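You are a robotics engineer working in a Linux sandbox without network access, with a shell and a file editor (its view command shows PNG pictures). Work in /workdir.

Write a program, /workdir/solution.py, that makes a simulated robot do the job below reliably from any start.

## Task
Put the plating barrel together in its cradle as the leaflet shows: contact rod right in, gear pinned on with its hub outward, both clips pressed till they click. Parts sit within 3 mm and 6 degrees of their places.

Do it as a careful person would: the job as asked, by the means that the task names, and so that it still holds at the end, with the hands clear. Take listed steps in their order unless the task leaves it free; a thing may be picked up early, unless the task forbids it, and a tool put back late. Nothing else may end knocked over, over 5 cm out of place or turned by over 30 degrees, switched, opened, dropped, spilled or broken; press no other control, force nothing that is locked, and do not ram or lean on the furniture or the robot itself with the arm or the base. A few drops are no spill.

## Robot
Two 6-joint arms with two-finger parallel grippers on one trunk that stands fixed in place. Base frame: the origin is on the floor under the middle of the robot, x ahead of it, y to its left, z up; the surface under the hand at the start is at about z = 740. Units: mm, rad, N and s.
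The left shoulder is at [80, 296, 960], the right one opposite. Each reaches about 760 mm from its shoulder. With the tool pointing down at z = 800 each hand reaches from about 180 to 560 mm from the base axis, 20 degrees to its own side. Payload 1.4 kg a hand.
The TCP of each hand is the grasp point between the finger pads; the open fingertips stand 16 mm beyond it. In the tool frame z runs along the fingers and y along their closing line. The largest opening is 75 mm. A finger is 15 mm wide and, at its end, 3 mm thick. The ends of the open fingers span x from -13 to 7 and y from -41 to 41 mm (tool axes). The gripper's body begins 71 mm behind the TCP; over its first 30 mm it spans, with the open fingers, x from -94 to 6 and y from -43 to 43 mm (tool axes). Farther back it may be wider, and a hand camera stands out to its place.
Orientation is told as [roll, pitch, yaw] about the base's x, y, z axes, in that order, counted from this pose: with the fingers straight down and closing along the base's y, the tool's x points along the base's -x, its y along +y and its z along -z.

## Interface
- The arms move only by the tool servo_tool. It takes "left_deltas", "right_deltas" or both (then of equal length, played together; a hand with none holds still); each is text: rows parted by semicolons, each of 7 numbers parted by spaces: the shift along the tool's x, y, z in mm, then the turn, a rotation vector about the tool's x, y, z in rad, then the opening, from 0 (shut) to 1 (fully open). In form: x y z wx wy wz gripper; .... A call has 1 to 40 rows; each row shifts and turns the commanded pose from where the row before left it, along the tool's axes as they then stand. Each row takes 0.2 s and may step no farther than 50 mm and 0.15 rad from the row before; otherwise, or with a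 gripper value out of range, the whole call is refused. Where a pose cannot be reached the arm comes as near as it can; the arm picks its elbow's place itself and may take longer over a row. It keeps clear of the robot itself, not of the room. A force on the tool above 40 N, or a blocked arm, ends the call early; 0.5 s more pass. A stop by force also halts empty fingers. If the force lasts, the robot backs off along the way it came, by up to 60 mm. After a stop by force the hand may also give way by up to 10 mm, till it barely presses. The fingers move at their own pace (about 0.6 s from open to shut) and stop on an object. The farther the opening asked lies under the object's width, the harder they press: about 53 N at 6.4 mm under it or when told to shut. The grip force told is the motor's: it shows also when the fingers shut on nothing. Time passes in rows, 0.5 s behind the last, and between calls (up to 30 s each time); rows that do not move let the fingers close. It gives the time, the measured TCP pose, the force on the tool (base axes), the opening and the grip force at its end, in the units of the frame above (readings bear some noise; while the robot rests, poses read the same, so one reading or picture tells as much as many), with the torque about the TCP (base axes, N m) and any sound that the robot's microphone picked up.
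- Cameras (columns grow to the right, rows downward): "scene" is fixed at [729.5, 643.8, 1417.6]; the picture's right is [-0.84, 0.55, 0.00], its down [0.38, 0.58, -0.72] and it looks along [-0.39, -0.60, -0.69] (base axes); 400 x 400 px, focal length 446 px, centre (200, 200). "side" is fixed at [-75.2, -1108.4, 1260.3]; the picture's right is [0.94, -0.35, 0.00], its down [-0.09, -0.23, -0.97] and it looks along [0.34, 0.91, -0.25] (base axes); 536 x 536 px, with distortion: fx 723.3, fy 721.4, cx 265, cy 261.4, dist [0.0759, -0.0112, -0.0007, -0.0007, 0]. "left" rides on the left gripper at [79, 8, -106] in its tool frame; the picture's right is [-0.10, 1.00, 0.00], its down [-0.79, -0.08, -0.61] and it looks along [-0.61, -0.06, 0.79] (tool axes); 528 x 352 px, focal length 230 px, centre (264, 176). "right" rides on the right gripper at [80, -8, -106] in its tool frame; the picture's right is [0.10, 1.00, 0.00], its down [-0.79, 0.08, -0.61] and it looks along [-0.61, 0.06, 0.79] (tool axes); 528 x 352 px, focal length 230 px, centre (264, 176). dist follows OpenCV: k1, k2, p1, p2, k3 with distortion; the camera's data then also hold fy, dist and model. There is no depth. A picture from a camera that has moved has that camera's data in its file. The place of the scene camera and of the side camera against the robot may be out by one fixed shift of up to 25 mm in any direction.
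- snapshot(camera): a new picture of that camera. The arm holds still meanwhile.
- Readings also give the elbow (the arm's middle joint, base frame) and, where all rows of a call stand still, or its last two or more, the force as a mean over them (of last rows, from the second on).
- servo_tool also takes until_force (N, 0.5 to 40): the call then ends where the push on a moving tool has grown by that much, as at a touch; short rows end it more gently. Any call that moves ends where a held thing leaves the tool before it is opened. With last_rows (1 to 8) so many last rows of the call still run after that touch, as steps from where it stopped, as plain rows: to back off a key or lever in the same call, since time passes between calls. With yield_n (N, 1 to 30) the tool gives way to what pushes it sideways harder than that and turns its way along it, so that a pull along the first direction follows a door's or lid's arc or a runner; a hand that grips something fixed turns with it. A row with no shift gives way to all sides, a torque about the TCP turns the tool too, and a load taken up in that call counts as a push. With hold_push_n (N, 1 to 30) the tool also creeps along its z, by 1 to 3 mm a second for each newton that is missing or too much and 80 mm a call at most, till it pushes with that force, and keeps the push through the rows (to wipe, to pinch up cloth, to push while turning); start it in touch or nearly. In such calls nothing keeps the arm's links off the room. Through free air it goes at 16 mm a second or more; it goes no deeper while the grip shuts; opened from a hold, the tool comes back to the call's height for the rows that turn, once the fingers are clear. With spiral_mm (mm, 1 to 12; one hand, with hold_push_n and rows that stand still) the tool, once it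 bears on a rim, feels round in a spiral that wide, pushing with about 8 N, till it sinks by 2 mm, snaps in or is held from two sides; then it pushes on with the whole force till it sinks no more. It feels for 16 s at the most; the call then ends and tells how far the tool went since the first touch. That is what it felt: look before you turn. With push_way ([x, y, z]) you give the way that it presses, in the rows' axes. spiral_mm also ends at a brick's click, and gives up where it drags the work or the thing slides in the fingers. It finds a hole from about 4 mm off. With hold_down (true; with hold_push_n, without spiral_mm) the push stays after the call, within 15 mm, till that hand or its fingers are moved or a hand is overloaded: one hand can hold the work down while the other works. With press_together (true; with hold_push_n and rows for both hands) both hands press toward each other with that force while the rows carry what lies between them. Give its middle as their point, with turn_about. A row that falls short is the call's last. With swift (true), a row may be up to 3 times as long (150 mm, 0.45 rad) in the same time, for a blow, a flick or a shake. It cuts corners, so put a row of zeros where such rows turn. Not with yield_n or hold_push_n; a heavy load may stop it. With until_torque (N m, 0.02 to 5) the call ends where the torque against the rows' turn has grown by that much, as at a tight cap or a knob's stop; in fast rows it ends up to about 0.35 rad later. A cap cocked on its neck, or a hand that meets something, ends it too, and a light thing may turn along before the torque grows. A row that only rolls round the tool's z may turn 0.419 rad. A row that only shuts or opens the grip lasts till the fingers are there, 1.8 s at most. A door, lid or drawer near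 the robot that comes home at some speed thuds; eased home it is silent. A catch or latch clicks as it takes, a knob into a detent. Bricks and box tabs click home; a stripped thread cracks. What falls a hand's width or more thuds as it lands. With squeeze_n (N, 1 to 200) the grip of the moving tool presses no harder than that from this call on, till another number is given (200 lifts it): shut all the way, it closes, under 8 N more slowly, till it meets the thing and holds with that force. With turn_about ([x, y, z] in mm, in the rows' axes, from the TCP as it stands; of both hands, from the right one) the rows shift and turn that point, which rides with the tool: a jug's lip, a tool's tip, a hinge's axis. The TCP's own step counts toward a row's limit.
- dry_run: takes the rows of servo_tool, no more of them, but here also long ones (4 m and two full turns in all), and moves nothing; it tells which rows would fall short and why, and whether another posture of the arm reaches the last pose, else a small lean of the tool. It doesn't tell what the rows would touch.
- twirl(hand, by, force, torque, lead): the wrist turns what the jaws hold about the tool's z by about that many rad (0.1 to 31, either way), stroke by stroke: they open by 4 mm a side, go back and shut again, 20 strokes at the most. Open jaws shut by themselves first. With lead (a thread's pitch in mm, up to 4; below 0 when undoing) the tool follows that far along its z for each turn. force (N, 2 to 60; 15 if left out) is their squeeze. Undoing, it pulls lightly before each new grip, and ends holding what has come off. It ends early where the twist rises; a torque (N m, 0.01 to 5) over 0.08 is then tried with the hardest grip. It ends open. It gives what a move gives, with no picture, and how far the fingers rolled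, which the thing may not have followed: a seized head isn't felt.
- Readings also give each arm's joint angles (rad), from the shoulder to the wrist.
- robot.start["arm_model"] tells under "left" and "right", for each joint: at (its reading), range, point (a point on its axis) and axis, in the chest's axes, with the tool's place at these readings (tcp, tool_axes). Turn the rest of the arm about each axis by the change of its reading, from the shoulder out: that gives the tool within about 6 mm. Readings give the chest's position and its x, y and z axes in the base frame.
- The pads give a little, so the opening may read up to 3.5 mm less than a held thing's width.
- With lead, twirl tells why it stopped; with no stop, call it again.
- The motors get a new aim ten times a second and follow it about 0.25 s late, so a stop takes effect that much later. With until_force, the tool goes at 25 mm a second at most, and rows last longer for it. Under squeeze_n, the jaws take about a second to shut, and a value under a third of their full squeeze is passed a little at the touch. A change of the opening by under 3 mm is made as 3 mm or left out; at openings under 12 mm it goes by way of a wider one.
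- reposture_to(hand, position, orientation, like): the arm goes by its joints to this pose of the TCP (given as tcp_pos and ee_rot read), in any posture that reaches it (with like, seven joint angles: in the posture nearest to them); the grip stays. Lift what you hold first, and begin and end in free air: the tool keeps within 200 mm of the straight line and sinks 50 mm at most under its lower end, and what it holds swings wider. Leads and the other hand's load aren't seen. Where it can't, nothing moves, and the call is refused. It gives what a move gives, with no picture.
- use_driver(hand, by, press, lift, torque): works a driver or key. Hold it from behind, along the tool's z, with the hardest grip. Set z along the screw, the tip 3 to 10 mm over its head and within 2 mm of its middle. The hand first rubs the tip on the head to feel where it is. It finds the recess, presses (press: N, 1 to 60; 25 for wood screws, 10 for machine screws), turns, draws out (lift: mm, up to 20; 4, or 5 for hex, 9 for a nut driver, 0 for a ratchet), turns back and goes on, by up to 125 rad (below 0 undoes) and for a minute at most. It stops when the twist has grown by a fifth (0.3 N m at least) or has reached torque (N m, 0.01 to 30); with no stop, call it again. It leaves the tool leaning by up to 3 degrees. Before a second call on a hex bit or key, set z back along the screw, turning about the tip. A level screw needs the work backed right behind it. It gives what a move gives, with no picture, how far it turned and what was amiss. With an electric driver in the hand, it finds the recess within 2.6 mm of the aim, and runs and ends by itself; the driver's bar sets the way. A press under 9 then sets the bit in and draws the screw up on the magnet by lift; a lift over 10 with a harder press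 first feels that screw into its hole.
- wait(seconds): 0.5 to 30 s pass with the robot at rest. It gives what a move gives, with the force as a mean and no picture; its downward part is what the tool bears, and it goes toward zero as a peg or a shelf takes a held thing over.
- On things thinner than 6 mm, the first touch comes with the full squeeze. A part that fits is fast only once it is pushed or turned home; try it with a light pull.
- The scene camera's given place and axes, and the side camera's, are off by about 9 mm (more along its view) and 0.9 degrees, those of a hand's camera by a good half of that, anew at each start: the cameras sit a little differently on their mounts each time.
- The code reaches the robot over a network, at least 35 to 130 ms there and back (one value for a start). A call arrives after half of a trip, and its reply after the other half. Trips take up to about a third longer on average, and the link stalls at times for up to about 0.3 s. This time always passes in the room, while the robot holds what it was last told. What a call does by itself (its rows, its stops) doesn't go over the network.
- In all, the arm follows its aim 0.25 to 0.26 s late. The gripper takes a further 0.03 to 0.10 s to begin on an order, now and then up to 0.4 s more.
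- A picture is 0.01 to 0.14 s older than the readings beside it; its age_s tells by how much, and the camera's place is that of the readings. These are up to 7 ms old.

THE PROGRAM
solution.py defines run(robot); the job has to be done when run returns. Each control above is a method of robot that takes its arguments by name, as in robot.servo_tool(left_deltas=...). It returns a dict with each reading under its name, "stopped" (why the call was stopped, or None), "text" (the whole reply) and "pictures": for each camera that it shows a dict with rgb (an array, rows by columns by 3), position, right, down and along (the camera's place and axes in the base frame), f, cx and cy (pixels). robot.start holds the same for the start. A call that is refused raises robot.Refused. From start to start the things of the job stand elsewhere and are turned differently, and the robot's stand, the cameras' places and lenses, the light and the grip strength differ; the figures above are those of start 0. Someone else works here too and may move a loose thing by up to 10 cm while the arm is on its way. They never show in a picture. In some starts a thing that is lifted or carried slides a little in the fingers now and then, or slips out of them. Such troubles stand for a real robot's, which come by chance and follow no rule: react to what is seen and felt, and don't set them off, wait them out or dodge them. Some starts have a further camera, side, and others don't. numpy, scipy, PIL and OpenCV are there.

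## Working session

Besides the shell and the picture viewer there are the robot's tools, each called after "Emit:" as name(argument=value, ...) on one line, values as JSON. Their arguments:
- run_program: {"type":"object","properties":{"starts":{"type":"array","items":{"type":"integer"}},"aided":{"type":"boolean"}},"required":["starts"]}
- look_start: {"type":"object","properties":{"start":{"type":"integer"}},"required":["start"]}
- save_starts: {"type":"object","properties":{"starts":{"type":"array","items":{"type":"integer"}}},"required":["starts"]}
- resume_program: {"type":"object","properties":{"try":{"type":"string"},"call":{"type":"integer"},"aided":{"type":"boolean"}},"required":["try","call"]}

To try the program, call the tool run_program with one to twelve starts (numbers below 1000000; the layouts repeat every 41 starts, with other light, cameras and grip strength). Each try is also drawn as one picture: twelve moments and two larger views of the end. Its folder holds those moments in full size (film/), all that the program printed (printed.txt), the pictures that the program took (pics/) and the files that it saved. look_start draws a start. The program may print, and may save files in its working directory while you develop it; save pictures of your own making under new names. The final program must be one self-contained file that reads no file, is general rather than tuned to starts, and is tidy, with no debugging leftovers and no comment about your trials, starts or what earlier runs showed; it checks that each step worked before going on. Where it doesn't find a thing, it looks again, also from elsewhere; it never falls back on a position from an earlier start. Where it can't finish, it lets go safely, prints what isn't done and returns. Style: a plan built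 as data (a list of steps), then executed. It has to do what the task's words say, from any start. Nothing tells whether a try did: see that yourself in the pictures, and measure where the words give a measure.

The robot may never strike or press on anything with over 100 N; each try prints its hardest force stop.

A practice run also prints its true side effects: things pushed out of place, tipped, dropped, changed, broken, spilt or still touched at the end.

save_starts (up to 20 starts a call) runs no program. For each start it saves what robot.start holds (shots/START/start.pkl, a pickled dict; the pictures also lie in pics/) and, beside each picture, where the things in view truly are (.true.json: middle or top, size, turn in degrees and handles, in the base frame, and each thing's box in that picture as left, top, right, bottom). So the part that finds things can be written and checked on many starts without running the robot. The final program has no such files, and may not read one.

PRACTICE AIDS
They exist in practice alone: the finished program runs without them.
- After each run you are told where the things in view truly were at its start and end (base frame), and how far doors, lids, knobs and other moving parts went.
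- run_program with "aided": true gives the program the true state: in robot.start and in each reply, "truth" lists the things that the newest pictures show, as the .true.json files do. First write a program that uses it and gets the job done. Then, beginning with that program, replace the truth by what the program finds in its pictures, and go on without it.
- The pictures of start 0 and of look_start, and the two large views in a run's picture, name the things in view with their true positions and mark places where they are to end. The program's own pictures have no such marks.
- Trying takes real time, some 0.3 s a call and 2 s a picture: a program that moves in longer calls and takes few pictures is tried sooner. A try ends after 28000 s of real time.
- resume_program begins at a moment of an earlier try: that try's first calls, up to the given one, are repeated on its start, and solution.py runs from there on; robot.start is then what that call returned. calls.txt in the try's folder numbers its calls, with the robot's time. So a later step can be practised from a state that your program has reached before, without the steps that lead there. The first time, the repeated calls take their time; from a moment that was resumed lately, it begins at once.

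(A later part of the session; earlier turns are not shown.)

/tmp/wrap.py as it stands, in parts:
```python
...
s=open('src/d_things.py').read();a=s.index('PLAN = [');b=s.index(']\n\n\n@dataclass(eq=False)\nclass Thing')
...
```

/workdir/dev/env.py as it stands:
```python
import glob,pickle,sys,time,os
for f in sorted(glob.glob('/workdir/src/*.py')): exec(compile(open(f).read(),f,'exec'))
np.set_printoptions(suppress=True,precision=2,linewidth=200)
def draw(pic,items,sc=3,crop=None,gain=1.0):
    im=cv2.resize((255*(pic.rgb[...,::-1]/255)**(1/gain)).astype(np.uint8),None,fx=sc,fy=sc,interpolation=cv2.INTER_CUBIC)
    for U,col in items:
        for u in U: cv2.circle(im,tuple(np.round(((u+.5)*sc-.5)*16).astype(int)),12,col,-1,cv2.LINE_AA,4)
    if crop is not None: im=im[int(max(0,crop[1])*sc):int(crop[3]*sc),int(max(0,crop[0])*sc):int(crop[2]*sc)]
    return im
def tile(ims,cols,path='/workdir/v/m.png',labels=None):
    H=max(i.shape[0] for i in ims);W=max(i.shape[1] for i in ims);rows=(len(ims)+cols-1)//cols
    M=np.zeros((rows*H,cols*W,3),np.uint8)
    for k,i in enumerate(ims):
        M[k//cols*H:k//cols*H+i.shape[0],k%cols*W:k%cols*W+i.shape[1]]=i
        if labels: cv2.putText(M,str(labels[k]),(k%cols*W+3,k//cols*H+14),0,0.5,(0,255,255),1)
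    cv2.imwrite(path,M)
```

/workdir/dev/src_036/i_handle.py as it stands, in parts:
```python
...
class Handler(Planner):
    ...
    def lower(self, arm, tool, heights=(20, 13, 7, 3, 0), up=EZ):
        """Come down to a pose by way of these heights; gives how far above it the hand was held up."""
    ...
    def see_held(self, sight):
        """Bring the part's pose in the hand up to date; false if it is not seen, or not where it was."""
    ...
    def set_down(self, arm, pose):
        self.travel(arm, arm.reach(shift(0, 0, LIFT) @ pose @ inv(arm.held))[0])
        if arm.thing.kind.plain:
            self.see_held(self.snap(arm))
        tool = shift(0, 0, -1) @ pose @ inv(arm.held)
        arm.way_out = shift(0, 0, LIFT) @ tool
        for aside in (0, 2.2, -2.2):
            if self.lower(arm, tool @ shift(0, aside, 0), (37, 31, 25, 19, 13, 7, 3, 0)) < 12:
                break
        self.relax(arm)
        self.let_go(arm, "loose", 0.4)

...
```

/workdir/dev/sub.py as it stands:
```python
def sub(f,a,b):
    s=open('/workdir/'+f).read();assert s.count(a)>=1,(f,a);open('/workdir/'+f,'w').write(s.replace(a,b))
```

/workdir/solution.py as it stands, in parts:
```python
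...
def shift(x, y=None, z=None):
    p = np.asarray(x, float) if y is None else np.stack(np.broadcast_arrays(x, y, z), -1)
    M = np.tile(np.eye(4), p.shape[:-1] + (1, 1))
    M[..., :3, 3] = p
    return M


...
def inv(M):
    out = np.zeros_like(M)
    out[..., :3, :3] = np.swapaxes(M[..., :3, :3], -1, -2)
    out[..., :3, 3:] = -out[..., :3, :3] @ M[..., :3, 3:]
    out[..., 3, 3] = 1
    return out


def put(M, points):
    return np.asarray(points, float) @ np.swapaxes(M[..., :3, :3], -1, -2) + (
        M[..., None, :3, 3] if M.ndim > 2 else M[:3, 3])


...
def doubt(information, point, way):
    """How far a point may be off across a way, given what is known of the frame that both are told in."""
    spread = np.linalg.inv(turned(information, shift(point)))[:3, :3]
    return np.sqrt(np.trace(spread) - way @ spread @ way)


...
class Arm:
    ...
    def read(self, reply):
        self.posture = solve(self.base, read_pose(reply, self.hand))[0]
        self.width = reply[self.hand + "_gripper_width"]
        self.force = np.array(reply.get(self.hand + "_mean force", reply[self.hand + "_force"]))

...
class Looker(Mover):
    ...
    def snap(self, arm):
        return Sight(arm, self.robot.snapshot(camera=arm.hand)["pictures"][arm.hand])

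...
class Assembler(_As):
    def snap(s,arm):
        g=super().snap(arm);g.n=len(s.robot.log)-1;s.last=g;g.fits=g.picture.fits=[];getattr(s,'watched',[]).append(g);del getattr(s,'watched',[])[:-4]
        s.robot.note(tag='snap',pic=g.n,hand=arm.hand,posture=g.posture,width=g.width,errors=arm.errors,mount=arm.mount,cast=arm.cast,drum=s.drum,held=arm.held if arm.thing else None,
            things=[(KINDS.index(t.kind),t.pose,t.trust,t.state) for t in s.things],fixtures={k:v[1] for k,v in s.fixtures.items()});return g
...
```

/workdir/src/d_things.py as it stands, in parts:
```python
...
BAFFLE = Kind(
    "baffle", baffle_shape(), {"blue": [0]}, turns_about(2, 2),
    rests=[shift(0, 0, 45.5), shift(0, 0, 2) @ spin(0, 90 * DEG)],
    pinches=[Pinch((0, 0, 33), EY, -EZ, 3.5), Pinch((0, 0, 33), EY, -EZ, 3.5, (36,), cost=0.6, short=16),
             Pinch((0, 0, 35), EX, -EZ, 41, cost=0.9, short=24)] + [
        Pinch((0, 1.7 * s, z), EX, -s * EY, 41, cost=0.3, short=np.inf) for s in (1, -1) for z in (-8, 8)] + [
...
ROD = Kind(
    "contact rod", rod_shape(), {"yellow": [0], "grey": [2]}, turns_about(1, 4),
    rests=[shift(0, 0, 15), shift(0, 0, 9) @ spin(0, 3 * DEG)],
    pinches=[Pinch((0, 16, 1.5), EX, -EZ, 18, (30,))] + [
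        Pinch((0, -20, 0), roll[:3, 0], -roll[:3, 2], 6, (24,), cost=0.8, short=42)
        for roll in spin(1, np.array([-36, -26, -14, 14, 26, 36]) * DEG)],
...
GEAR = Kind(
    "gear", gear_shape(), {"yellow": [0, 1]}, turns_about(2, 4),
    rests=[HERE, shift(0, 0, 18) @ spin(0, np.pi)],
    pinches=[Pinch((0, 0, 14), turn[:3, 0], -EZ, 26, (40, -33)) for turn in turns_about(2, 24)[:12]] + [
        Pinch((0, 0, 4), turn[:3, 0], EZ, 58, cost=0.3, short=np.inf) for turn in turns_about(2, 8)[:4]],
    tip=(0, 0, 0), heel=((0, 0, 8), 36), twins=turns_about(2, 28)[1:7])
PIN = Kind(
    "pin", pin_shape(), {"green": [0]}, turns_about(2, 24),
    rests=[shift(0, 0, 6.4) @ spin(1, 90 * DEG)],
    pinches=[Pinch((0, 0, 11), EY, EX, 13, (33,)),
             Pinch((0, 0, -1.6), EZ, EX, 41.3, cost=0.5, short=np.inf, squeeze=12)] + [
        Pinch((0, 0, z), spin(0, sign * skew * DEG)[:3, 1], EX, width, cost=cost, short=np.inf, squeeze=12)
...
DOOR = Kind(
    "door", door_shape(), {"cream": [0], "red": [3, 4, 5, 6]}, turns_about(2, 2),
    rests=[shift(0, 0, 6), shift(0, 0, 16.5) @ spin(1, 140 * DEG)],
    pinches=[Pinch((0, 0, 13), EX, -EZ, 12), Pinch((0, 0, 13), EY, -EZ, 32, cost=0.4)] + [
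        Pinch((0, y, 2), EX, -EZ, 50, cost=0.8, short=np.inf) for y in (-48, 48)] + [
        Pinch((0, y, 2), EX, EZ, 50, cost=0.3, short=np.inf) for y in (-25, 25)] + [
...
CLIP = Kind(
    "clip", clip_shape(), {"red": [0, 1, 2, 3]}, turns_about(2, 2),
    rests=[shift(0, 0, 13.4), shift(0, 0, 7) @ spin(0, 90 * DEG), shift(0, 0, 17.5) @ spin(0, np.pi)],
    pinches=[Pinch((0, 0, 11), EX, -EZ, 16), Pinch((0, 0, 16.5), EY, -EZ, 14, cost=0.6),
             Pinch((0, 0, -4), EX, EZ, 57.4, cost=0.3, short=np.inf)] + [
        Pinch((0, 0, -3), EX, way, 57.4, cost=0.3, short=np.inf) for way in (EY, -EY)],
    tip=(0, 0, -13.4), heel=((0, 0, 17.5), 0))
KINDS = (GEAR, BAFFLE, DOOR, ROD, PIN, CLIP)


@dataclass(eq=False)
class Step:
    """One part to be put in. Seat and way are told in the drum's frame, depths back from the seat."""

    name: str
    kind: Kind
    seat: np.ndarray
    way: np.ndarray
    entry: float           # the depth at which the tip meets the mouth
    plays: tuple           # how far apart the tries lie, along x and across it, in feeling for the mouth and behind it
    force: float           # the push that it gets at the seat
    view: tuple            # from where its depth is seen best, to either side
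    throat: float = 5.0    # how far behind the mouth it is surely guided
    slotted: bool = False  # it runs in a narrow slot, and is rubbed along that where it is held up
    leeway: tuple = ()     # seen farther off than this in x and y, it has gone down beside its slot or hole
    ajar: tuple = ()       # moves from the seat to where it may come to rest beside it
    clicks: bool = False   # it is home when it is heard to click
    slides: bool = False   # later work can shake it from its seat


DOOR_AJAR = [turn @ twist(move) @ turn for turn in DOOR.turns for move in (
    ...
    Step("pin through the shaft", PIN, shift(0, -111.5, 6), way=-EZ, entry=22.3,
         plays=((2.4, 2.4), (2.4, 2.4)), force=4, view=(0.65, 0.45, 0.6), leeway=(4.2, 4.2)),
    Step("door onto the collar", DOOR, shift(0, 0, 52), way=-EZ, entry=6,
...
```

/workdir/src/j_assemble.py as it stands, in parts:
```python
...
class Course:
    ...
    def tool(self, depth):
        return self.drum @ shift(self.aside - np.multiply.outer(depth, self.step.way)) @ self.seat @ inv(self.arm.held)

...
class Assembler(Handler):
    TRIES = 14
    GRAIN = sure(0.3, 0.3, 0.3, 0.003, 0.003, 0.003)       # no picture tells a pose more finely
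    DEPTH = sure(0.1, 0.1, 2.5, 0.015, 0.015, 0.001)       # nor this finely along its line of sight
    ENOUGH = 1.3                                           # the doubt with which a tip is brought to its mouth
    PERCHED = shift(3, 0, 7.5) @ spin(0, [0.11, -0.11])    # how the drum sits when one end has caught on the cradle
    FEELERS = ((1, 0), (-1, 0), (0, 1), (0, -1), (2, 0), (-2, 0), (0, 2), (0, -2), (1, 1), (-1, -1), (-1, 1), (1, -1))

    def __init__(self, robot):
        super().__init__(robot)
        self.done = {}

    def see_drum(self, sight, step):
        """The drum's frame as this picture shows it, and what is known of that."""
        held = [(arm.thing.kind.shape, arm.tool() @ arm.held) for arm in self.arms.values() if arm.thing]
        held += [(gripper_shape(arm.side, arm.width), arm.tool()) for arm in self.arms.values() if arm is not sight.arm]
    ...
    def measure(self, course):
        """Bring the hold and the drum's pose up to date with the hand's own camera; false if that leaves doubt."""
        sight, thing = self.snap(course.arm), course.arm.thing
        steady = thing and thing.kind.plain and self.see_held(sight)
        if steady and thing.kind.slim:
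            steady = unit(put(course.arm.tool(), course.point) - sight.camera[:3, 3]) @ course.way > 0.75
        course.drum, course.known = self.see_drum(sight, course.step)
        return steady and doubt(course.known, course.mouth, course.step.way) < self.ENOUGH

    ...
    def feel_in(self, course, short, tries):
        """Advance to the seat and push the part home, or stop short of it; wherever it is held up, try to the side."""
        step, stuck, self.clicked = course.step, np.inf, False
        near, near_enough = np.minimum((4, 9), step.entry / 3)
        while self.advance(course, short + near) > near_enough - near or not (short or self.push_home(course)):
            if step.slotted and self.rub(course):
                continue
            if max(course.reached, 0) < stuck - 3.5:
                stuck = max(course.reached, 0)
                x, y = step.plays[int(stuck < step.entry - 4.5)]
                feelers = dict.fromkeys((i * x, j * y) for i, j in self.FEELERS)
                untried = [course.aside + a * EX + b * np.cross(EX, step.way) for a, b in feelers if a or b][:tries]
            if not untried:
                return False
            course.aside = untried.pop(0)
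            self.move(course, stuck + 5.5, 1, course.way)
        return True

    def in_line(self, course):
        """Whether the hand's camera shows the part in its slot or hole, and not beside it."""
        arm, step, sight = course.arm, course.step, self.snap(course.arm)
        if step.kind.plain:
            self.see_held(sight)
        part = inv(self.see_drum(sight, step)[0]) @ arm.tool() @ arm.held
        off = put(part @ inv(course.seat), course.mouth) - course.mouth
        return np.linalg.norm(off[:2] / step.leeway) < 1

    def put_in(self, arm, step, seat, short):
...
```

```bash
cd /workdir; awk '/STEP 3/{p=1} p' runs/035_start1291/trace.txt | awk '/choose.*direct/{q=1} q' | head -24 | cut -c1-260; for s in 2193 1291; do echo == $s; awk '/STEP 3/{p=1} p' runs/037_start$s/trace.txt | awk '/choose.*direct/{q=1} q' | cut -c1-260; done; cat dev/ov.py
```

```text
221  516s choose left direct merit -inf width 13 lean -84 spot cpu 105
221  516s rake
229  550s  lower 0.9 miss [-0.2 0.5 -1.0] F [-8 -1 2]
231  557s raked [7 -106 -62] [('[0.44 -0.35 -0.12 -0.94 0.01 0.00]', '[-1 -0 -0]'), ('[0.25 0.88 0.06 -1.69 0.38 -0.49]', '[4 3 -2]')]
233  564s locate pin 0.44 [31 -109 -62] [ 2.8 -1.5  0.4]
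233  564s choose left direct merit -inf width 13 lean -84 spot cpu 128
233  564s rake
241  596s  lower -0.5 miss [-1.2 -0.1 -0.7] F [-4 -2 2]
243  602s raked [48 -127 -62] [('[0.44 -0.35 -0.12 -0.94 0.01 0.00]', '[0 0 -0]'), ('[0.28 0.90 0.15 -1.91 0.04 -1.25]', '[4 2 -3]')]
246  612s locate pin 0.46 [34 -115 -62] [1.9 2.7 0.4]
246  612s choose left direct merit -inf width 13 lean -84 spot cpu 149
246  612s rake
254  648s  lower 0.2 miss [0.4 0.3 0.2] F [-4 -2 2]
256  654s raked [45 -138 -62] [('[0.44 -0.35 -0.12 -0.94 0.00 0.00]', '[-0 0 0]'), ('[0.21 0.90 0.12 -1.84 0.20 -1.10]', '[5 1 -3]')]
260  667s locate pin 0.46 [32 -135 -62] [ 1.7 -1.1  0.4]
260  667s choose right detour merit -2.2 width 7 lean 42 spot cpu 173
262  678s  pregrasp q 0.38 [-0.2 -4.0 -2.1][-2.0 -0.2 -0.0] [4.1 2.7 0.6]
269  686s  lower 1.7 miss [-0.0 -0.2 -1.7] F [-1 1 2]
270  688s  grip 0 -> 2.5
273  696s  held 0.00 tip [0.0 0.0 0.0] turn [0.0 0.0 0.0] w 2.5 DOUBT
283  706s  lower 1.0 miss [-0.1 -0.4 -1.0] F [-0 -0 2]
285  708s  grip 22 -> 22.5
288  713s locate pin 0.33 [-133 -138 -62] [ 2.1 -2.5  0.5]
288  713s choose right detour merit 0.7 width 13 lean 36 spot cpu 185
== 2193
275  665s choose right direct merit 0.2 width 13 lean -30 spot cpu 123
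278  684s  pregrasp q 0.51 [0.0 -3.1 -0.1][-2.0 -0.0 0.0] [ 2.3 -1.2  0.4]
285  693s  lower 0.3 miss [-0.4 -0.2 -0.3] F [-1 -0 1]
286  694s  grip 0 -> 11.8
290  707s   move 35:34.8[-0.5 -0.3]F2 x2 aside [0.0 0.0 0.0] trim [0.2 1.2 -0.4]
291  707s  held 0.52 tip [-0.3 -0.2 -0.0] turn [0.1 -0.0 -0.1] w 11.8 
291  707s  drum 0.55/114  mouth [1.7 0.0 -0.6] [0.0 -0.1 0.0]
291  707s  measured False ERR [-0.0 0.3 -1.0]
293  713s  drum 0.47/134  mouth [-1.6 -1.9 -0.7] [-0.1 0.2 -0.2]
295  717s  drum 0.47/267  mouth [0.5 -0.5 0.8] [-0.2 -0.2 0.0]
297  721s  drum 0.50/187  mouth [0.5 0.7 0.6] [-0.1 0.1 0.4]
300  726s  drum 0.45/194  mouth [0.0 2.4 1.5] [-0.4 0.3 -0.1]
301  733s  watch 0.48/20[-0.6 0.6 0.5] 0.36/23[-0.9 0.4 0.3] 0.52/15[-0.9 -0.0 0.4] 0.47/17[-0.9 0.1 0.3] tip [-0.7 -1.4 -1.5] turn [-0.6 0.6 -0.1] ERR [0.5 -0.9 -0.5]
304  736s   move 28:26.8[-0.3 0.2]F1 x3 aside [0.0 0.0 0.0] trim [0.1 1.3 -0.4]
311  743s  advance True 25:25.0[-0.6 0.1]F2 23:22.3[-0.6 0.5]F1 20:20.5[0.5 -0.4]F2 18:19.0[-0.7 1.6]F3 15:17.2[-0.3 1.0]F2 7:8.2[-1.2 1.1]F3 3:3.1[-0.9 0.7]F2
313  745s  push True f4:-0.2[-1.5 -0.1][-2 -0 4]
314  745s  held 0.49 tip [-0.1 -0.2 -1.7] turn [0.1 0.0 -0.2] w 11.8 
314  745s  drum 0.55/76  mouth [1.2 0.1 -0.4] [0.1 -0.1 -0.2]
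314  745s  in line True [-1.4 -1.5 0.3] doubt 1.2 aside [0.0 0.0 0.0] watched True
315  747s  grip 32 -> 31.7
318  752s  drum 0.60/205  mouth [-0.7 0.8 0.6] [-0.1 -0.2 -0.2]
318  752s inspect True q 0.64 [-0.3 0.5 -0.3] [0.4 0.1 0.0] [([-1.0, -111.0, 5.0], -86.0, 0)]
== 1291
251  529s choose left direct merit -inf width 13 lean -84 spot cpu 88
251  529s rake
259  562s  lower -0.3 miss [1.0 -0.0 1.1] F [-8 -1 3]
261  569s raked [22 -136 -62] [('[0.44 -0.34 -0.12 -0.94 0.01 0.00]', '[-0 0 0]'), ('[0.15 0.94 -0.06 -1.50 0.42 -1.23]', '[-2 -0 -1]')]
263  572s locate pin 0.46 [3 -144 -62] [1.7 0.6 0.4]
263  572s choose right detour merit -0.2 width 41 lean 36 spot cpu 112
266  588s  pregrasp q 0.52 [-0.0 -1.3 -0.4][-3.3 -0.0 0.0] [2.8 1.5 0.4]
273  595s  lower 0.7 miss [-0.8 -0.7 -0.7] F [-1 -1 2]
274  597s  grip 0 -> 41.2
277  601s  held 0.36 tip [-1.3 -0.4 -0.7] turn [-0.1 -0.0 0.2] w 41.2 
287  611s  lower -0.7 miss [0.5 1.2 0.7] F [-2 -2 2]
289  614s  grip 61 -> 61.3
292  621s locate pin 0.44 [-130 -129 -63] [ 1.5 -1.8 -1.4]
292  621s choose right direct merit 0.3 width 13 lean -30 spot cpu 119
294  630s  pregrasp q 0.44 [-0.0 1.3 -0.5][0.5 -0.0 0.0] [ 0.8 -3.1 -1.4]
301  638s  lower 0.5 miss [-0.4 0.3 -0.5] F [-4 -4 2]
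302  639s  grip 0 -> 11.5
306  652s   move 35:33.4[-0.7 0.2]F2 x2 aside [0.0 0.0 0.0] trim [0.9 -1.1 -0.8]
307  652s  held 0.45 tip [1.3 -0.1 0.7] turn [-0.0 -0.0 0.1] w 11.5 
307  652s  drum 0.50/108  mouth [2.7 -0.9 -0.3] [0.1 -0.3 -0.0]
307  652s  measured False ERR [1.8 1.7 -0.4]
309  658s  drum 0.59/147  mouth [0.2 -1.4 -0.9] [0.0 -0.0 -0.0]
311  662s  drum 0.60/216  mouth [1.2 0.0 -0.8] [0.1 -0.1 0.2]
313  665s  drum 0.51/206  mouth [0.7 0.4 -0.3] [0.1 -0.3 0.2]
314  674s  watch 0.56/12[-0.5 0.8 0.4] 0.49/17[-0.7 0.5 0.4] 0.65/25[-1.0 0.2 0.2] tip [-1.6 -1.8 -1.0] turn [-0.3 0.2 -0.1] ERR [0.3 -0.1 -0.3]
316  676s   move 28:25.6[-0.5 0.0]F2 x2 aside [0.0 0.0 0.0] trim [2.5 -1.4 -0.5]
323  683s  advance True 25:24.7[-0.1 0.2]F2 23:21.9[0.3 0.2]F2 20:21.0[0.3 0.4]F2 18:16.7[-0.3 -0.1]F2 10:10.0[-1.1 0.6]F2 4:4.4[-0.5 0.9]F3 1:1.3[-0.4 0.0]F1
325  685s  push True f4:-0.9[-0.8 -0.8][-2 -0 4]
326  685s  held 0.38 tip [0.5 0.2 -2.2] turn [-0.0 -0.8 0.0] w 11.5 
326  685s  drum 0.56/81  mouth [2.1 -0.0 -0.2] [0.1 -0.3 -0.1]
326  685s  in line True [-1.7 -1.3 0.4] doubt 1.3 aside [0.0 0.0 0.0] watched True
327  687s  grip 18 -> 18.4
330  692s  drum 0.63/214  mouth [0.4 1.4 0.8] [-0.0 -0.2 0.0]
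330  692s inspect True q 0.57 [-0.0 0.2 -0.2] [0.1 -0.2 -0.0] [([0.0, -111.0, 5.0], 42.0, 0)]
# usage: ov.py rundir  idx [idx...]   (log indexes of pictures, or tag:NAME[:from[:count]])
import sys;exec(open('/workdir/dev/env.py').read())
def load(d):
    d=d if '/' in d else '/workdir/runs/'+d
    return pickle.load(open(d+'/log.pkl','rb'))
COL=dict(locate=(0,255,0),pregrasp=(0,255,0),held=(0,255,0),drum=(255,0,255),door=(255,255,0),watch=(0,255,0),inspect=(0,255,0))
if __name__=='__main__':
    L=load(sys.argv[1]);snaps={n['pic']:n for n in L['notes'] if n.get('tag')=='snap'};ids=[];sc=None;size=None;raw=False;cols=None
    for a in sys.argv[2:]:
        if a.startswith('tag:'):
            p=a.split(':');x=sorted({n['pic'] for n in L['notes'] if n.get('tag')==p[1]});f=int(p[2]) if len(p)>2 else 0;ids+=[i for i in x if i>=f][:int(p[3]) if len(p)>3 else 99]
        elif a.startswith('w'): size=int(a[1:])
        elif a.startswith('c'): cols=int(a[1:])
        elif a=='raw': raw=True
        else: ids.append(max(i for i in snaps if i<=int(a)))
    ims=[];lab=[];cols=cols or (2 if len(ids)<=4 else 3)
    for i in ids:
        pic=Picture(L['log'][i][2]['pictures'][snaps[i]['hand']]);N=[n for n in L['notes'] if n.get('pic')==i and 'px' in n]
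        items=[] if raw else [(n['px'],COL.get(n['tag'],(0,255,0))) for n in N];crop=None;W=528
        if size and N:
            main=[n for n in N if n['tag']!='drum'] or N;c=(main[-1]['px'].min(0)+main[-1]['px'].max(0))/2 if len(main[-1]['px']) else np.array([264,176]);W=size
            x0=int(np.clip(c[0]-size/2,0,528-size));h=min(352,int(size*.8));y0=int(np.clip(c[1]-h/2,0,352-h));crop=(x0,y0,x0+size,y0+h)
        ims.append(draw(pic,items,1500/cols/W,crop,1.3));lab.append('%d %s '%(i,snaps[i]['hand'])+' '.join('%s %.2f'%(n['tag'],n['q']) for n in N))
    tile(ims,cols,labels=lab)
```

```bash
cd /workdir; awk '/STEP 3/{p=1} p' runs/035_start1291/trace.txt | sed -n '26,60p' | cut -c1-260; python dev/ov.py 037_start2111 286 288 290 292 295 343 345 347 349 351 w90 c5; ls -t v | head -2
```

```text
270  688s  grip 0 -> 2.5
273  696s  held 0.00 tip [0.0 0.0 0.0] turn [0.0 0.0 0.0] w 2.5 DOUBT
283  706s  lower 1.0 miss [-0.1 -0.4 -1.0] F [-0 -0 2]
285  708s  grip 22 -> 22.5
288  713s locate pin 0.33 [-133 -138 -62] [ 2.1 -2.5  0.5]
288  713s choose right detour merit 0.7 width 13 lean 36 spot cpu 185
290  726s  pregrasp q 0.45 [0.1 -0.8 3.1][0.4 -0.0 -0.0] [-0.8 -1.3  0.3]
297  733s  lower 0.6 miss [-0.3 -0.5 -0.6] F [0 -1 1]
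298  734s  grip 0 -> 11.2
301  743s  held 0.50 tip [-0.6 -0.0 -0.2] turn [0.0 -0.0 -0.0] w 11.2 
308  751s  lower 10.5 miss [-0.5 -1.3 -10.5] F [-0 -0 5]
310  753s  grip 31 -> 31.2
313  757s locate pin 0.46 [-13 -284 -62] [ 5.1  2.4 -5.6]
313  757s choose right direct merit 0.4 width 13 lean -18 spot cpu 190
316  773s  pregrasp q 0.37 [-0.0 -1.6 3.3][-0.8 0.1 -0.0] [ 2.6 -0.3 -5.5]
323  781s  lower 3.0 miss [0.3 0.2 -3.0] F [-0 -0 1]
324  782s  grip 0 -> 11.5
329  797s   move 35:35.6[-0.1 0.4]F1 x2 aside [0.0 0.0 0.0] trim [-1.6 -0.3 -2.0]
330  797s  held 0.47 tip [0.1 0.8 -0.2] turn [-0.2 0.0 0.5] w 11.5 
330  797s  drum 0.46/77  mouth [2.2 0.9 0.2] [-0.3 -0.0 0.0]
330  797s  measured True ERR [1.3 6.8 -0.3]
333  801s   move 29:28.7[0.5 0.0]F2 x3 aside [0.0 0.0 0.0] trim [-1.2 -0.8 -2.0]
334  801s  drum 0.51/67  mouth [2.3 0.9 -0.1] [-0.1 -0.0 -0.0]
335  802s   move 28:28.6[0.2 -0.0]F1 x1 aside [0.0 0.0 0.0] trim [-1.2 -0.8 -2.0]
344  811s  advance True 25:26.7[-0.0 0.1]F3 23:23.8[-0.6 0.5]F1 20:22.4[-0.4 -0.2]F3 18:19.1[-0.1 0.5]F2 15:17.9[-0.8 0.5]F2 13:14.7[-0.9 0.3]F3 5:8.7[0.8 -0.5]F4 0:5.3[2.1 -1.2]F4 -2:2.6[2.9 -1.7]F5
345  812s  push True 
346  813s  grip 32 -> 31.5
349  820s  drum 0.60/232  mouth [1.4 1.8 0.3] [0.0 -0.2 0.2]
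349  820s inspect False q 0.13 [0.3 -0.5 3.9] [0.4 0.4 0.0] [([5.0, -93.0, -47.0], 132.0, 177)]
351  823s  drum 0.49/184  mouth [1.4 1.2 1.6] [0.2 -0.4 0.0]
351  823s inspect False q 0.13 [0.2 -0.2 9.3] [0.6 0.2 0.0] [([5.0, -93.0, -47.0], 132.0, 177)]
353  827s  drum 0.68/158  mouth [1.2 1.0 0.7] [-0.1 -0.2 0.2]
353  827s inspect False q 0.18 [-0.5 0.6 16.2] [0.1 0.1 -0.0] [([5.0, -93.0, -47.0], 132.0, 177)]
355  830s  drum 0.70/103  mouth [1.4 1.4 1.8] [-0.0 -0.2 0.1]
355  830s inspect False q 0.15 [-0.6 0.7 27.9] [0.0 -0.3 0.0] [([5.0, -93.0, -47.0], 132.0, 177)]
m.png
m1.png
```

View /workdir/v/m.png

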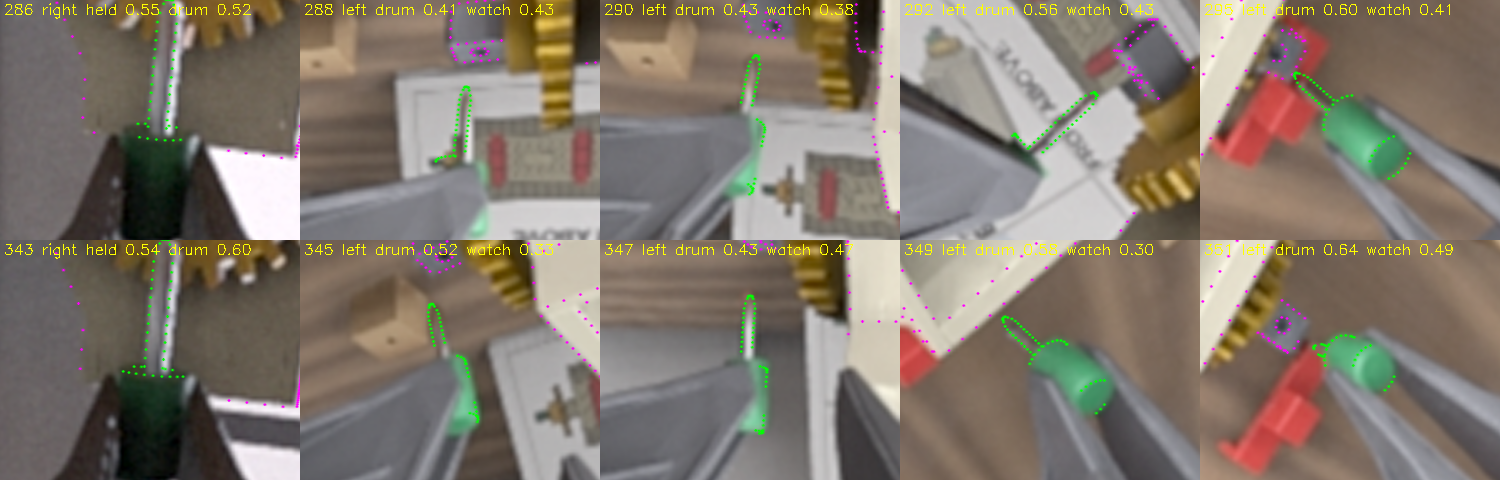

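```bash
cd /workdir; for s in 032_start1240 033_start1258 035_start1268 035_start1281; do echo == $s; awk '/STEP 3/{p=1} /STEP 4/{p=0} p' runs/$s/trace.txt | awk '/choose.*direct/{q=1} q' | egrep "held|drum|measured|watch|advance" | head -9 | cut -c1-200; done; grep -h " lower " runs/03[0-7]_*/trace.txt | awk '{print int($4)}' | sort -n | uniq -c | tr '\n' ';'; grep -n "upset" src/*.py; grep -n "def doubt" -A8 src/*.py
```

```text
== 032_start1240
261  638s  held 0.38 tip [-5.7 0.1 -3.5] turn [0.0 -14.5 0.1] w 11.3 DOUBT
261  638s  drum 0.57/168  mouth [2.7 -0.0 1.6] [-0.1 0.1 0.0]
261  638s  measured False ERR [-0.4 -4.8 -1.1]
263  645s  drum 0.45/235  mouth [-0.6 1.4 -1.3] [0.0 -0.0 0.3]
265  649s  drum 0.62/204  mouth [0.6 1.9 -0.3] [0.0 -0.0 0.4]
267  655s  drum 0.62/162  mouth [0.6 1.2 -0.4] [-0.2 0.2 0.0]
268  661s  watch 0.38/15[-0.9 -0.1 0.3] 0.47/33[-0.9 0.1 0.5] 0.47/21[-0.6 0.8 0.3] tip [0.2 9.5 2.4] turn [13.6 0.0 0.0] ERR [-1.2 -0.2 0.0]
279  673s  advance True 25:24.7[-1.0 -0.6]F1 23:22.4[-0.6 -0.2]F1 20:19.4[-0.5 0.2]F3 18:18.9[-0.4 0.5]F3 15:18.5[-0.8 0.8]F3 13:18.4[-1.4 1.9]F4 10:13.5[-1.3 1.5]F1 2:5.5[-0.8 1.0]F2 -0:3.0[-0.7 0.7]
286  684s  drum 0.52/177  mouth [2.1 1.1 3.2] [-0.2 -0.2 0.1]
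== 033_start1258
242  546s  held 0.40 tip [0.6 -0.2 0.6] turn [0.1 0.0 -0.0] w 41.3 
273  605s  held 0.39 tip [-8.0 0.6 -10.7] turn [-0.4 -17.9 -0.4] w 11.2 DOUBT
273  605s  drum 0.55/191  mouth [1.2 0.4 -0.6] [-0.1 0.4 0.1]
273  605s  measured False ERR [2.1 -4.9 0.3]
275  612s  drum 0.53/176  mouth [0.8 0.2 -0.1] [-0.0 -0.3 0.2]
277  620s  drum 0.59/93  mouth [2.8 0.7 0.2] [-0.1 0.0 0.2]
278  627s  watch 0.52/22[-0.9 -0.2 0.5] 0.43/21[0.0 0.8 0.6] tip [-3.1 11.0 -2.2] turn [16.6 4.4 0.2] ERR [-0.4 0.2 -0.8]
291  640s  advance True 25:27.2[2.2 0.6]F1 23:24.8[-0.1 -0.1]F2 20:22.6[-0.3 0.1]F1 18:20.0[0.0 0.1]F3 15:17.8[0.2 -0.0]F1 13:15.6[-0.0 -0.2]F2 5:6.5[-0.3 -0.7]F0 2:3.8[0.1 -0.6]F1
298  652s  drum 0.55/190  mouth [-0.9 0.8 -1.1] [-0.1 0.3 0.1]
== 035_start1268
249  560s  held 0.29 tip [0.6 0.4 0.2] turn [-0.0 0.2 0.1] w 11.2 
249  560s  drum 0.63/217  mouth [0.5 -0.0 0.1] [-0.1 -0.3 -0.2]
249  560s  measured True ERR [-0.7 2.8 -0.0]
252  563s  drum 0.61/213  mouth [0.5 -0.4 -0.0] [-0.1 -0.2 -0.2]
263  575s  advance True 25:26.8[-0.2 -0.3]F1 23:22.6[-0.5 -0.6]F2 20:22.5[-0.2 -0.0]F2 18:22.1[0.5 1.2]F3 15:20.5[0.6 1.5]F3 13:19.0[0.3 1.5]F2 10:16.9[0.2 1.6]F2 2:8.0[-0.1 1.4]F3 -2:4.3[-0.1 1.2]F2 
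270  589s  drum 0.60/90  mouth [-0.8 -0.1 -0.4] [-0.2 -0.2 0.2]
== 035_start1281
267  617s  held 0.40 tip [-0.0 0.2 -0.2] turn [0.0 -0.0 0.1] w 11.5 
267  617s  drum 0.57/173  mouth [-1.1 1.4 0.9] [-0.3 0.0 0.0]
267  617s  measured True ERR [-0.3 2.5 -6.2]
270  620s  drum 0.56/172  mouth [-1.3 1.6 1.0] [-0.4 -0.0 0.1]
278  628s  advance True 25:25.8[0.2 -0.3]F2 23:23.4[-0.1 0.4]F1 20:20.8[0.3 0.3]F2 18:18.5[-0.5 0.1]F1 15:15.8[-0.3 -0.3]F2 7:10.0[-0.3 1.1]F2 1:3.4[-0.5 1.2]F2
285  640s  drum 0.46/100  mouth [-1.1 -0.5 1.7] [-0.1 -0.1 -0.5]
      1 -4;      2 -2;     19 -1;    305 0;    127 1;     29 2;      2 3;      1 6;      1 10;      2 17;      1 18;      1 20;      1 29;src/d_things.py:182:    upset: bool = False    # it may no longer rest in the usual way
src/f_sight.py:93:        return self.propped(thing.kind, *judged, covers) if thing.upset else judged
src/f_sight.py:130:    def recognise(self, kind, rest, patch, covers, upset=False):
src/f_sight.py:155:        judged += [self.propped(kind, *each, covers) for each in judged[:4] if upset]
src/g_look.py:221:                for rest in (*kind.rests[1:], *kind.falls) if any(thing.upset for thing in things) else ():
src/g_look.py:291:                lost.upset = True
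src/i_handle.py:206:                thing.pose, thing.trust, thing.upset = shift(*fallen[:2], TABLE) @ thing.kind.rests[-1], 0.0, True
src/a_geometry.py:137:def doubt(information, point, way):
src/a_geometry.py-138-    """How far a point may be off across a way, given what is known of the frame that both are told in."""
src/a_geometry.py-139-    spread = np.linalg.inv(turned(information, shift(point)))[:3, :3]
src/a_geometry.py-140-    return np.sqrt(np.trace(spread) - way @ spread @ way)
src/a_geometry.py-141-
src/a_geometry.py-142-
src/a_geometry.py-143-def about(point, M):
src/a_geometry.py-144-    """The move M, carried out about a point."""
src/a_geometry.py-145-    return shift(point) @ M @ shift(-np.asarray(point, float))
```

```bash
cd /workdir; cat > /tmp/e.py <<'EOF'
exec(open('/workdir/dev/sub.py').read())
sub('src/d_things.py','''KINDS = (GEAR, BAFFLE, DOOR, ROD, PIN, CLIP)

''','''KINDS = (GEAR, BAFFLE, DOOR, ROD, PIN, CLIP)

CLOSE_BY = ((1, 0), (-1, 0), (0, 1), (0, -1))
FARTHER = ((2, 0), (-2, 0), (0, 2), (0, -2))
DIAGONAL = ((1, 1), (-1, -1), (-1, 1), (1, -1))

''')
sub('src/d_things.py','''    slides: bool = False   # later work can shake it from its seat
''','''    slides: bool = False   # later work can shake it from its seat
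    feelers: tuple = CLOSE_BY + FARTHER + DIAGONAL    # the tries to the side in their order, counted in plays
''')
sub('src/d_things.py','''plays=((2.4, 2.4), (2.4, 2.4)), force=4, view=(0.65, 0.45, 0.6), leeway=(4.2, 4.2)),''','''plays=((2.2, 2.2), (2.2, 2.2)), force=4, view=(0.65, 0.45, 0.6), leeway=(4.2, 4.2),
         feelers=CLOSE_BY + DIAGONAL),''')
sub('src/j_assemble.py','''    FEELERS = ((1, 0), (-1, 0), (0, 1), (0, -1), (2, 0), (-2, 0), (0, 2), (0, -2), (1, 1), (-1, -1), (-1, 1), (1, -1))
''','')
sub('src/j_assemble.py','for i, j in self.FEELERS)','for i, j in step.feelers)')
sub('src/j_assemble.py','if steady and thing.kind.slim:','if steady and thing.kind.slim and thing.upset:')
sub('src/j_assemble.py','''        arm, step, sight = course.arm, course.step, self.snap(course.arm)
        if step.kind.plain:
            self.see_held(sight)
        part = inv(self.see_drum(sight, step)[0]) @ arm.tool() @ arm.held
        off = put(part @ inv(course.seat), course.mouth) - course.mouth
        return np.linalg.norm(off[:2] / step.leeway) < 1
''','''        arm, step, mouth = course.arm, course.step, course.mouth
        drum, known = self.see_drum(self.snap(arm), step)
        off = put(inv(drum) @ arm.tool() @ arm.held @ inv(course.seat), mouth) - mouth
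        return np.linalg.norm(off[:2] / step.leeway) < max(1, doubt(known, mouth, step.way) / self.ENOUGH)
''')
sub('src/i_handle.py','''            if self.lower(arm, tool @ shift(0, aside, 0), (37, 31, 25, 19, 13, 7, 3, 0)) < 12:
                break
''','''            height = self.lower(arm, tool @ shift(0, aside, 0), (37, 31, 25, 19, 13, 7, 3, 0))
            if height < 12:
                break
        arm.thing.upset |= bool(height > 6)
''')
EOF
python /tmp/e.py && cat src/*.py > solution.py && python -m py_compile solution.py && awk 'length>120' solution.py; python -m pyflakes solution.py 2>&1 | head; python -c "
import solution as s
print([(p.name,len(p.feelers),p.leeway) for p in s.PLAN])"; diff dev/solution_036.py solution.py
```

```text
python3.13: No module named pyflakes
[('baffle into its slot', 12, (inf, 3.2)), ('contact rod right in', 12, ()), ('gear onto the shaft, hub outward', 12, ()), ('pin through the shaft', 8, (4.2, 4.2)), ('door onto the collar', 12, ()), ("clip at the gear's end", 12, ()), ("clip at the rod's end", 12, ())]
881a882,885
> CLOSE_BY = ((1, 0), (-1, 0), (0, 1), (0, -1))
> FARTHER = ((2, 0), (-2, 0), (0, 2), (0, -2))
> DIAGONAL = ((1, 1), (-1, -1), (-1, 1), (1, -1))
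> 
896c900,901
<     slotted: bool = False  # it runs in a narrow slot, and could also go down beside it
---
>     slotted: bool = False  # it runs in a narrow slot, and is rubbed along that where it is held up
>     leeway: tuple = ()     # seen farther off than this in x and y, it has gone down beside its slot or hole
899a905
>     feelers: tuple = CLOSE_BY + FARTHER + DIAGONAL    # the tries to the side in their order, counted in plays
907c913
<          plays=((1.5, 0), (1.4, 2.4)), force=4, view=(0, 0.6, 0.8), throat=18, slotted=True),
---
>          plays=((1.5, 0), (1.4, 2.4)), force=4, view=(0, 0.6, 0.8), throat=18, slotted=True, leeway=(np.inf, 3.2)),
913c919,920
<          plays=((2.4, 2.4), (2.4, 2.4)), force=4, view=(0.65, 0.45, 0.6)),
---
>          plays=((2.2, 2.2), (2.2, 2.2)), force=4, view=(0.65, 0.45, 0.6), leeway=(4.2, 4.2),
>          feelers=CLOSE_BY + DIAGONAL),
1949c1956,1957
<             if self.lower(arm, tool @ shift(0, aside, 0), (37, 31, 25, 19, 13, 7, 3, 0)) < 12:
---
>             height = self.lower(arm, tool @ shift(0, aside, 0), (37, 31, 25, 19, 13, 7, 3, 0))
>             if height < 12:
1950a1959
>         arm.thing.upset |= bool(height > 6)
2018a2028,2031
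>     def mouth(self):
>         return put(self.seat, self.tip) - self.step.entry * self.step.way
> 
>     @property
2042d2054
<     FEELERS = ((1, 0), (-1, 0), (0, 1), (0, -1), (2, 0), (-2, 0), (0, 2), (0, -2), (1, 1), (-1, -1), (-1, 1), (1, -1))
2120c2132
<         if steady and thing.kind.slim:
---
>         if steady and thing.kind.slim and thing.upset:
2123,2124c2135
<         mouth = put(course.seat, course.tip) - course.step.entry * course.step.way
<         return steady and doubt(course.known, mouth, course.step.way) < self.ENOUGH
---
>         return steady and doubt(course.known, course.mouth, course.step.way) < self.ENOUGH
2207c2218
<                 feelers = dict.fromkeys((i * x, j * y) for i, j in self.FEELERS)
---
>                 feelers = dict.fromkeys((i * x, j * y) for i, j in step.feelers)
2216,2218c2227,2231
<         """Whether the hand's camera shows the part on the line of its slot, and not beside it."""
<         part = inv(self.see_drum(self.snap(course.arm), course.step)[0]) @ course.arm.tool() @ course.arm.held
<         return abs(put(part, course.step.kind.heel[0])[1] - course.seat[1, 3]) < 3.2
---
>         """Whether the hand's camera shows the part in its slot or hole, and not beside it."""
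>         arm, step, mouth = course.arm, course.step, course.mouth
>         drum, known = self.see_drum(self.snap(arm), step)
>         off = put(inv(drum) @ arm.tool() @ arm.held @ inv(course.seat), mouth) - mouth
>         return np.linalg.norm(off[:2] / step.leeway) < max(1, doubt(known, mouth, step.way) / self.ENOUGH)
2227c2240
<             if self.feel_in(course, short, 6 + 3 * attempt) and (not step.slotted or self.in_line(course)):
---
>             if self.feel_in(course, short, 6 + 3 * attempt) and (not step.leeway or self.in_line(course)):
```

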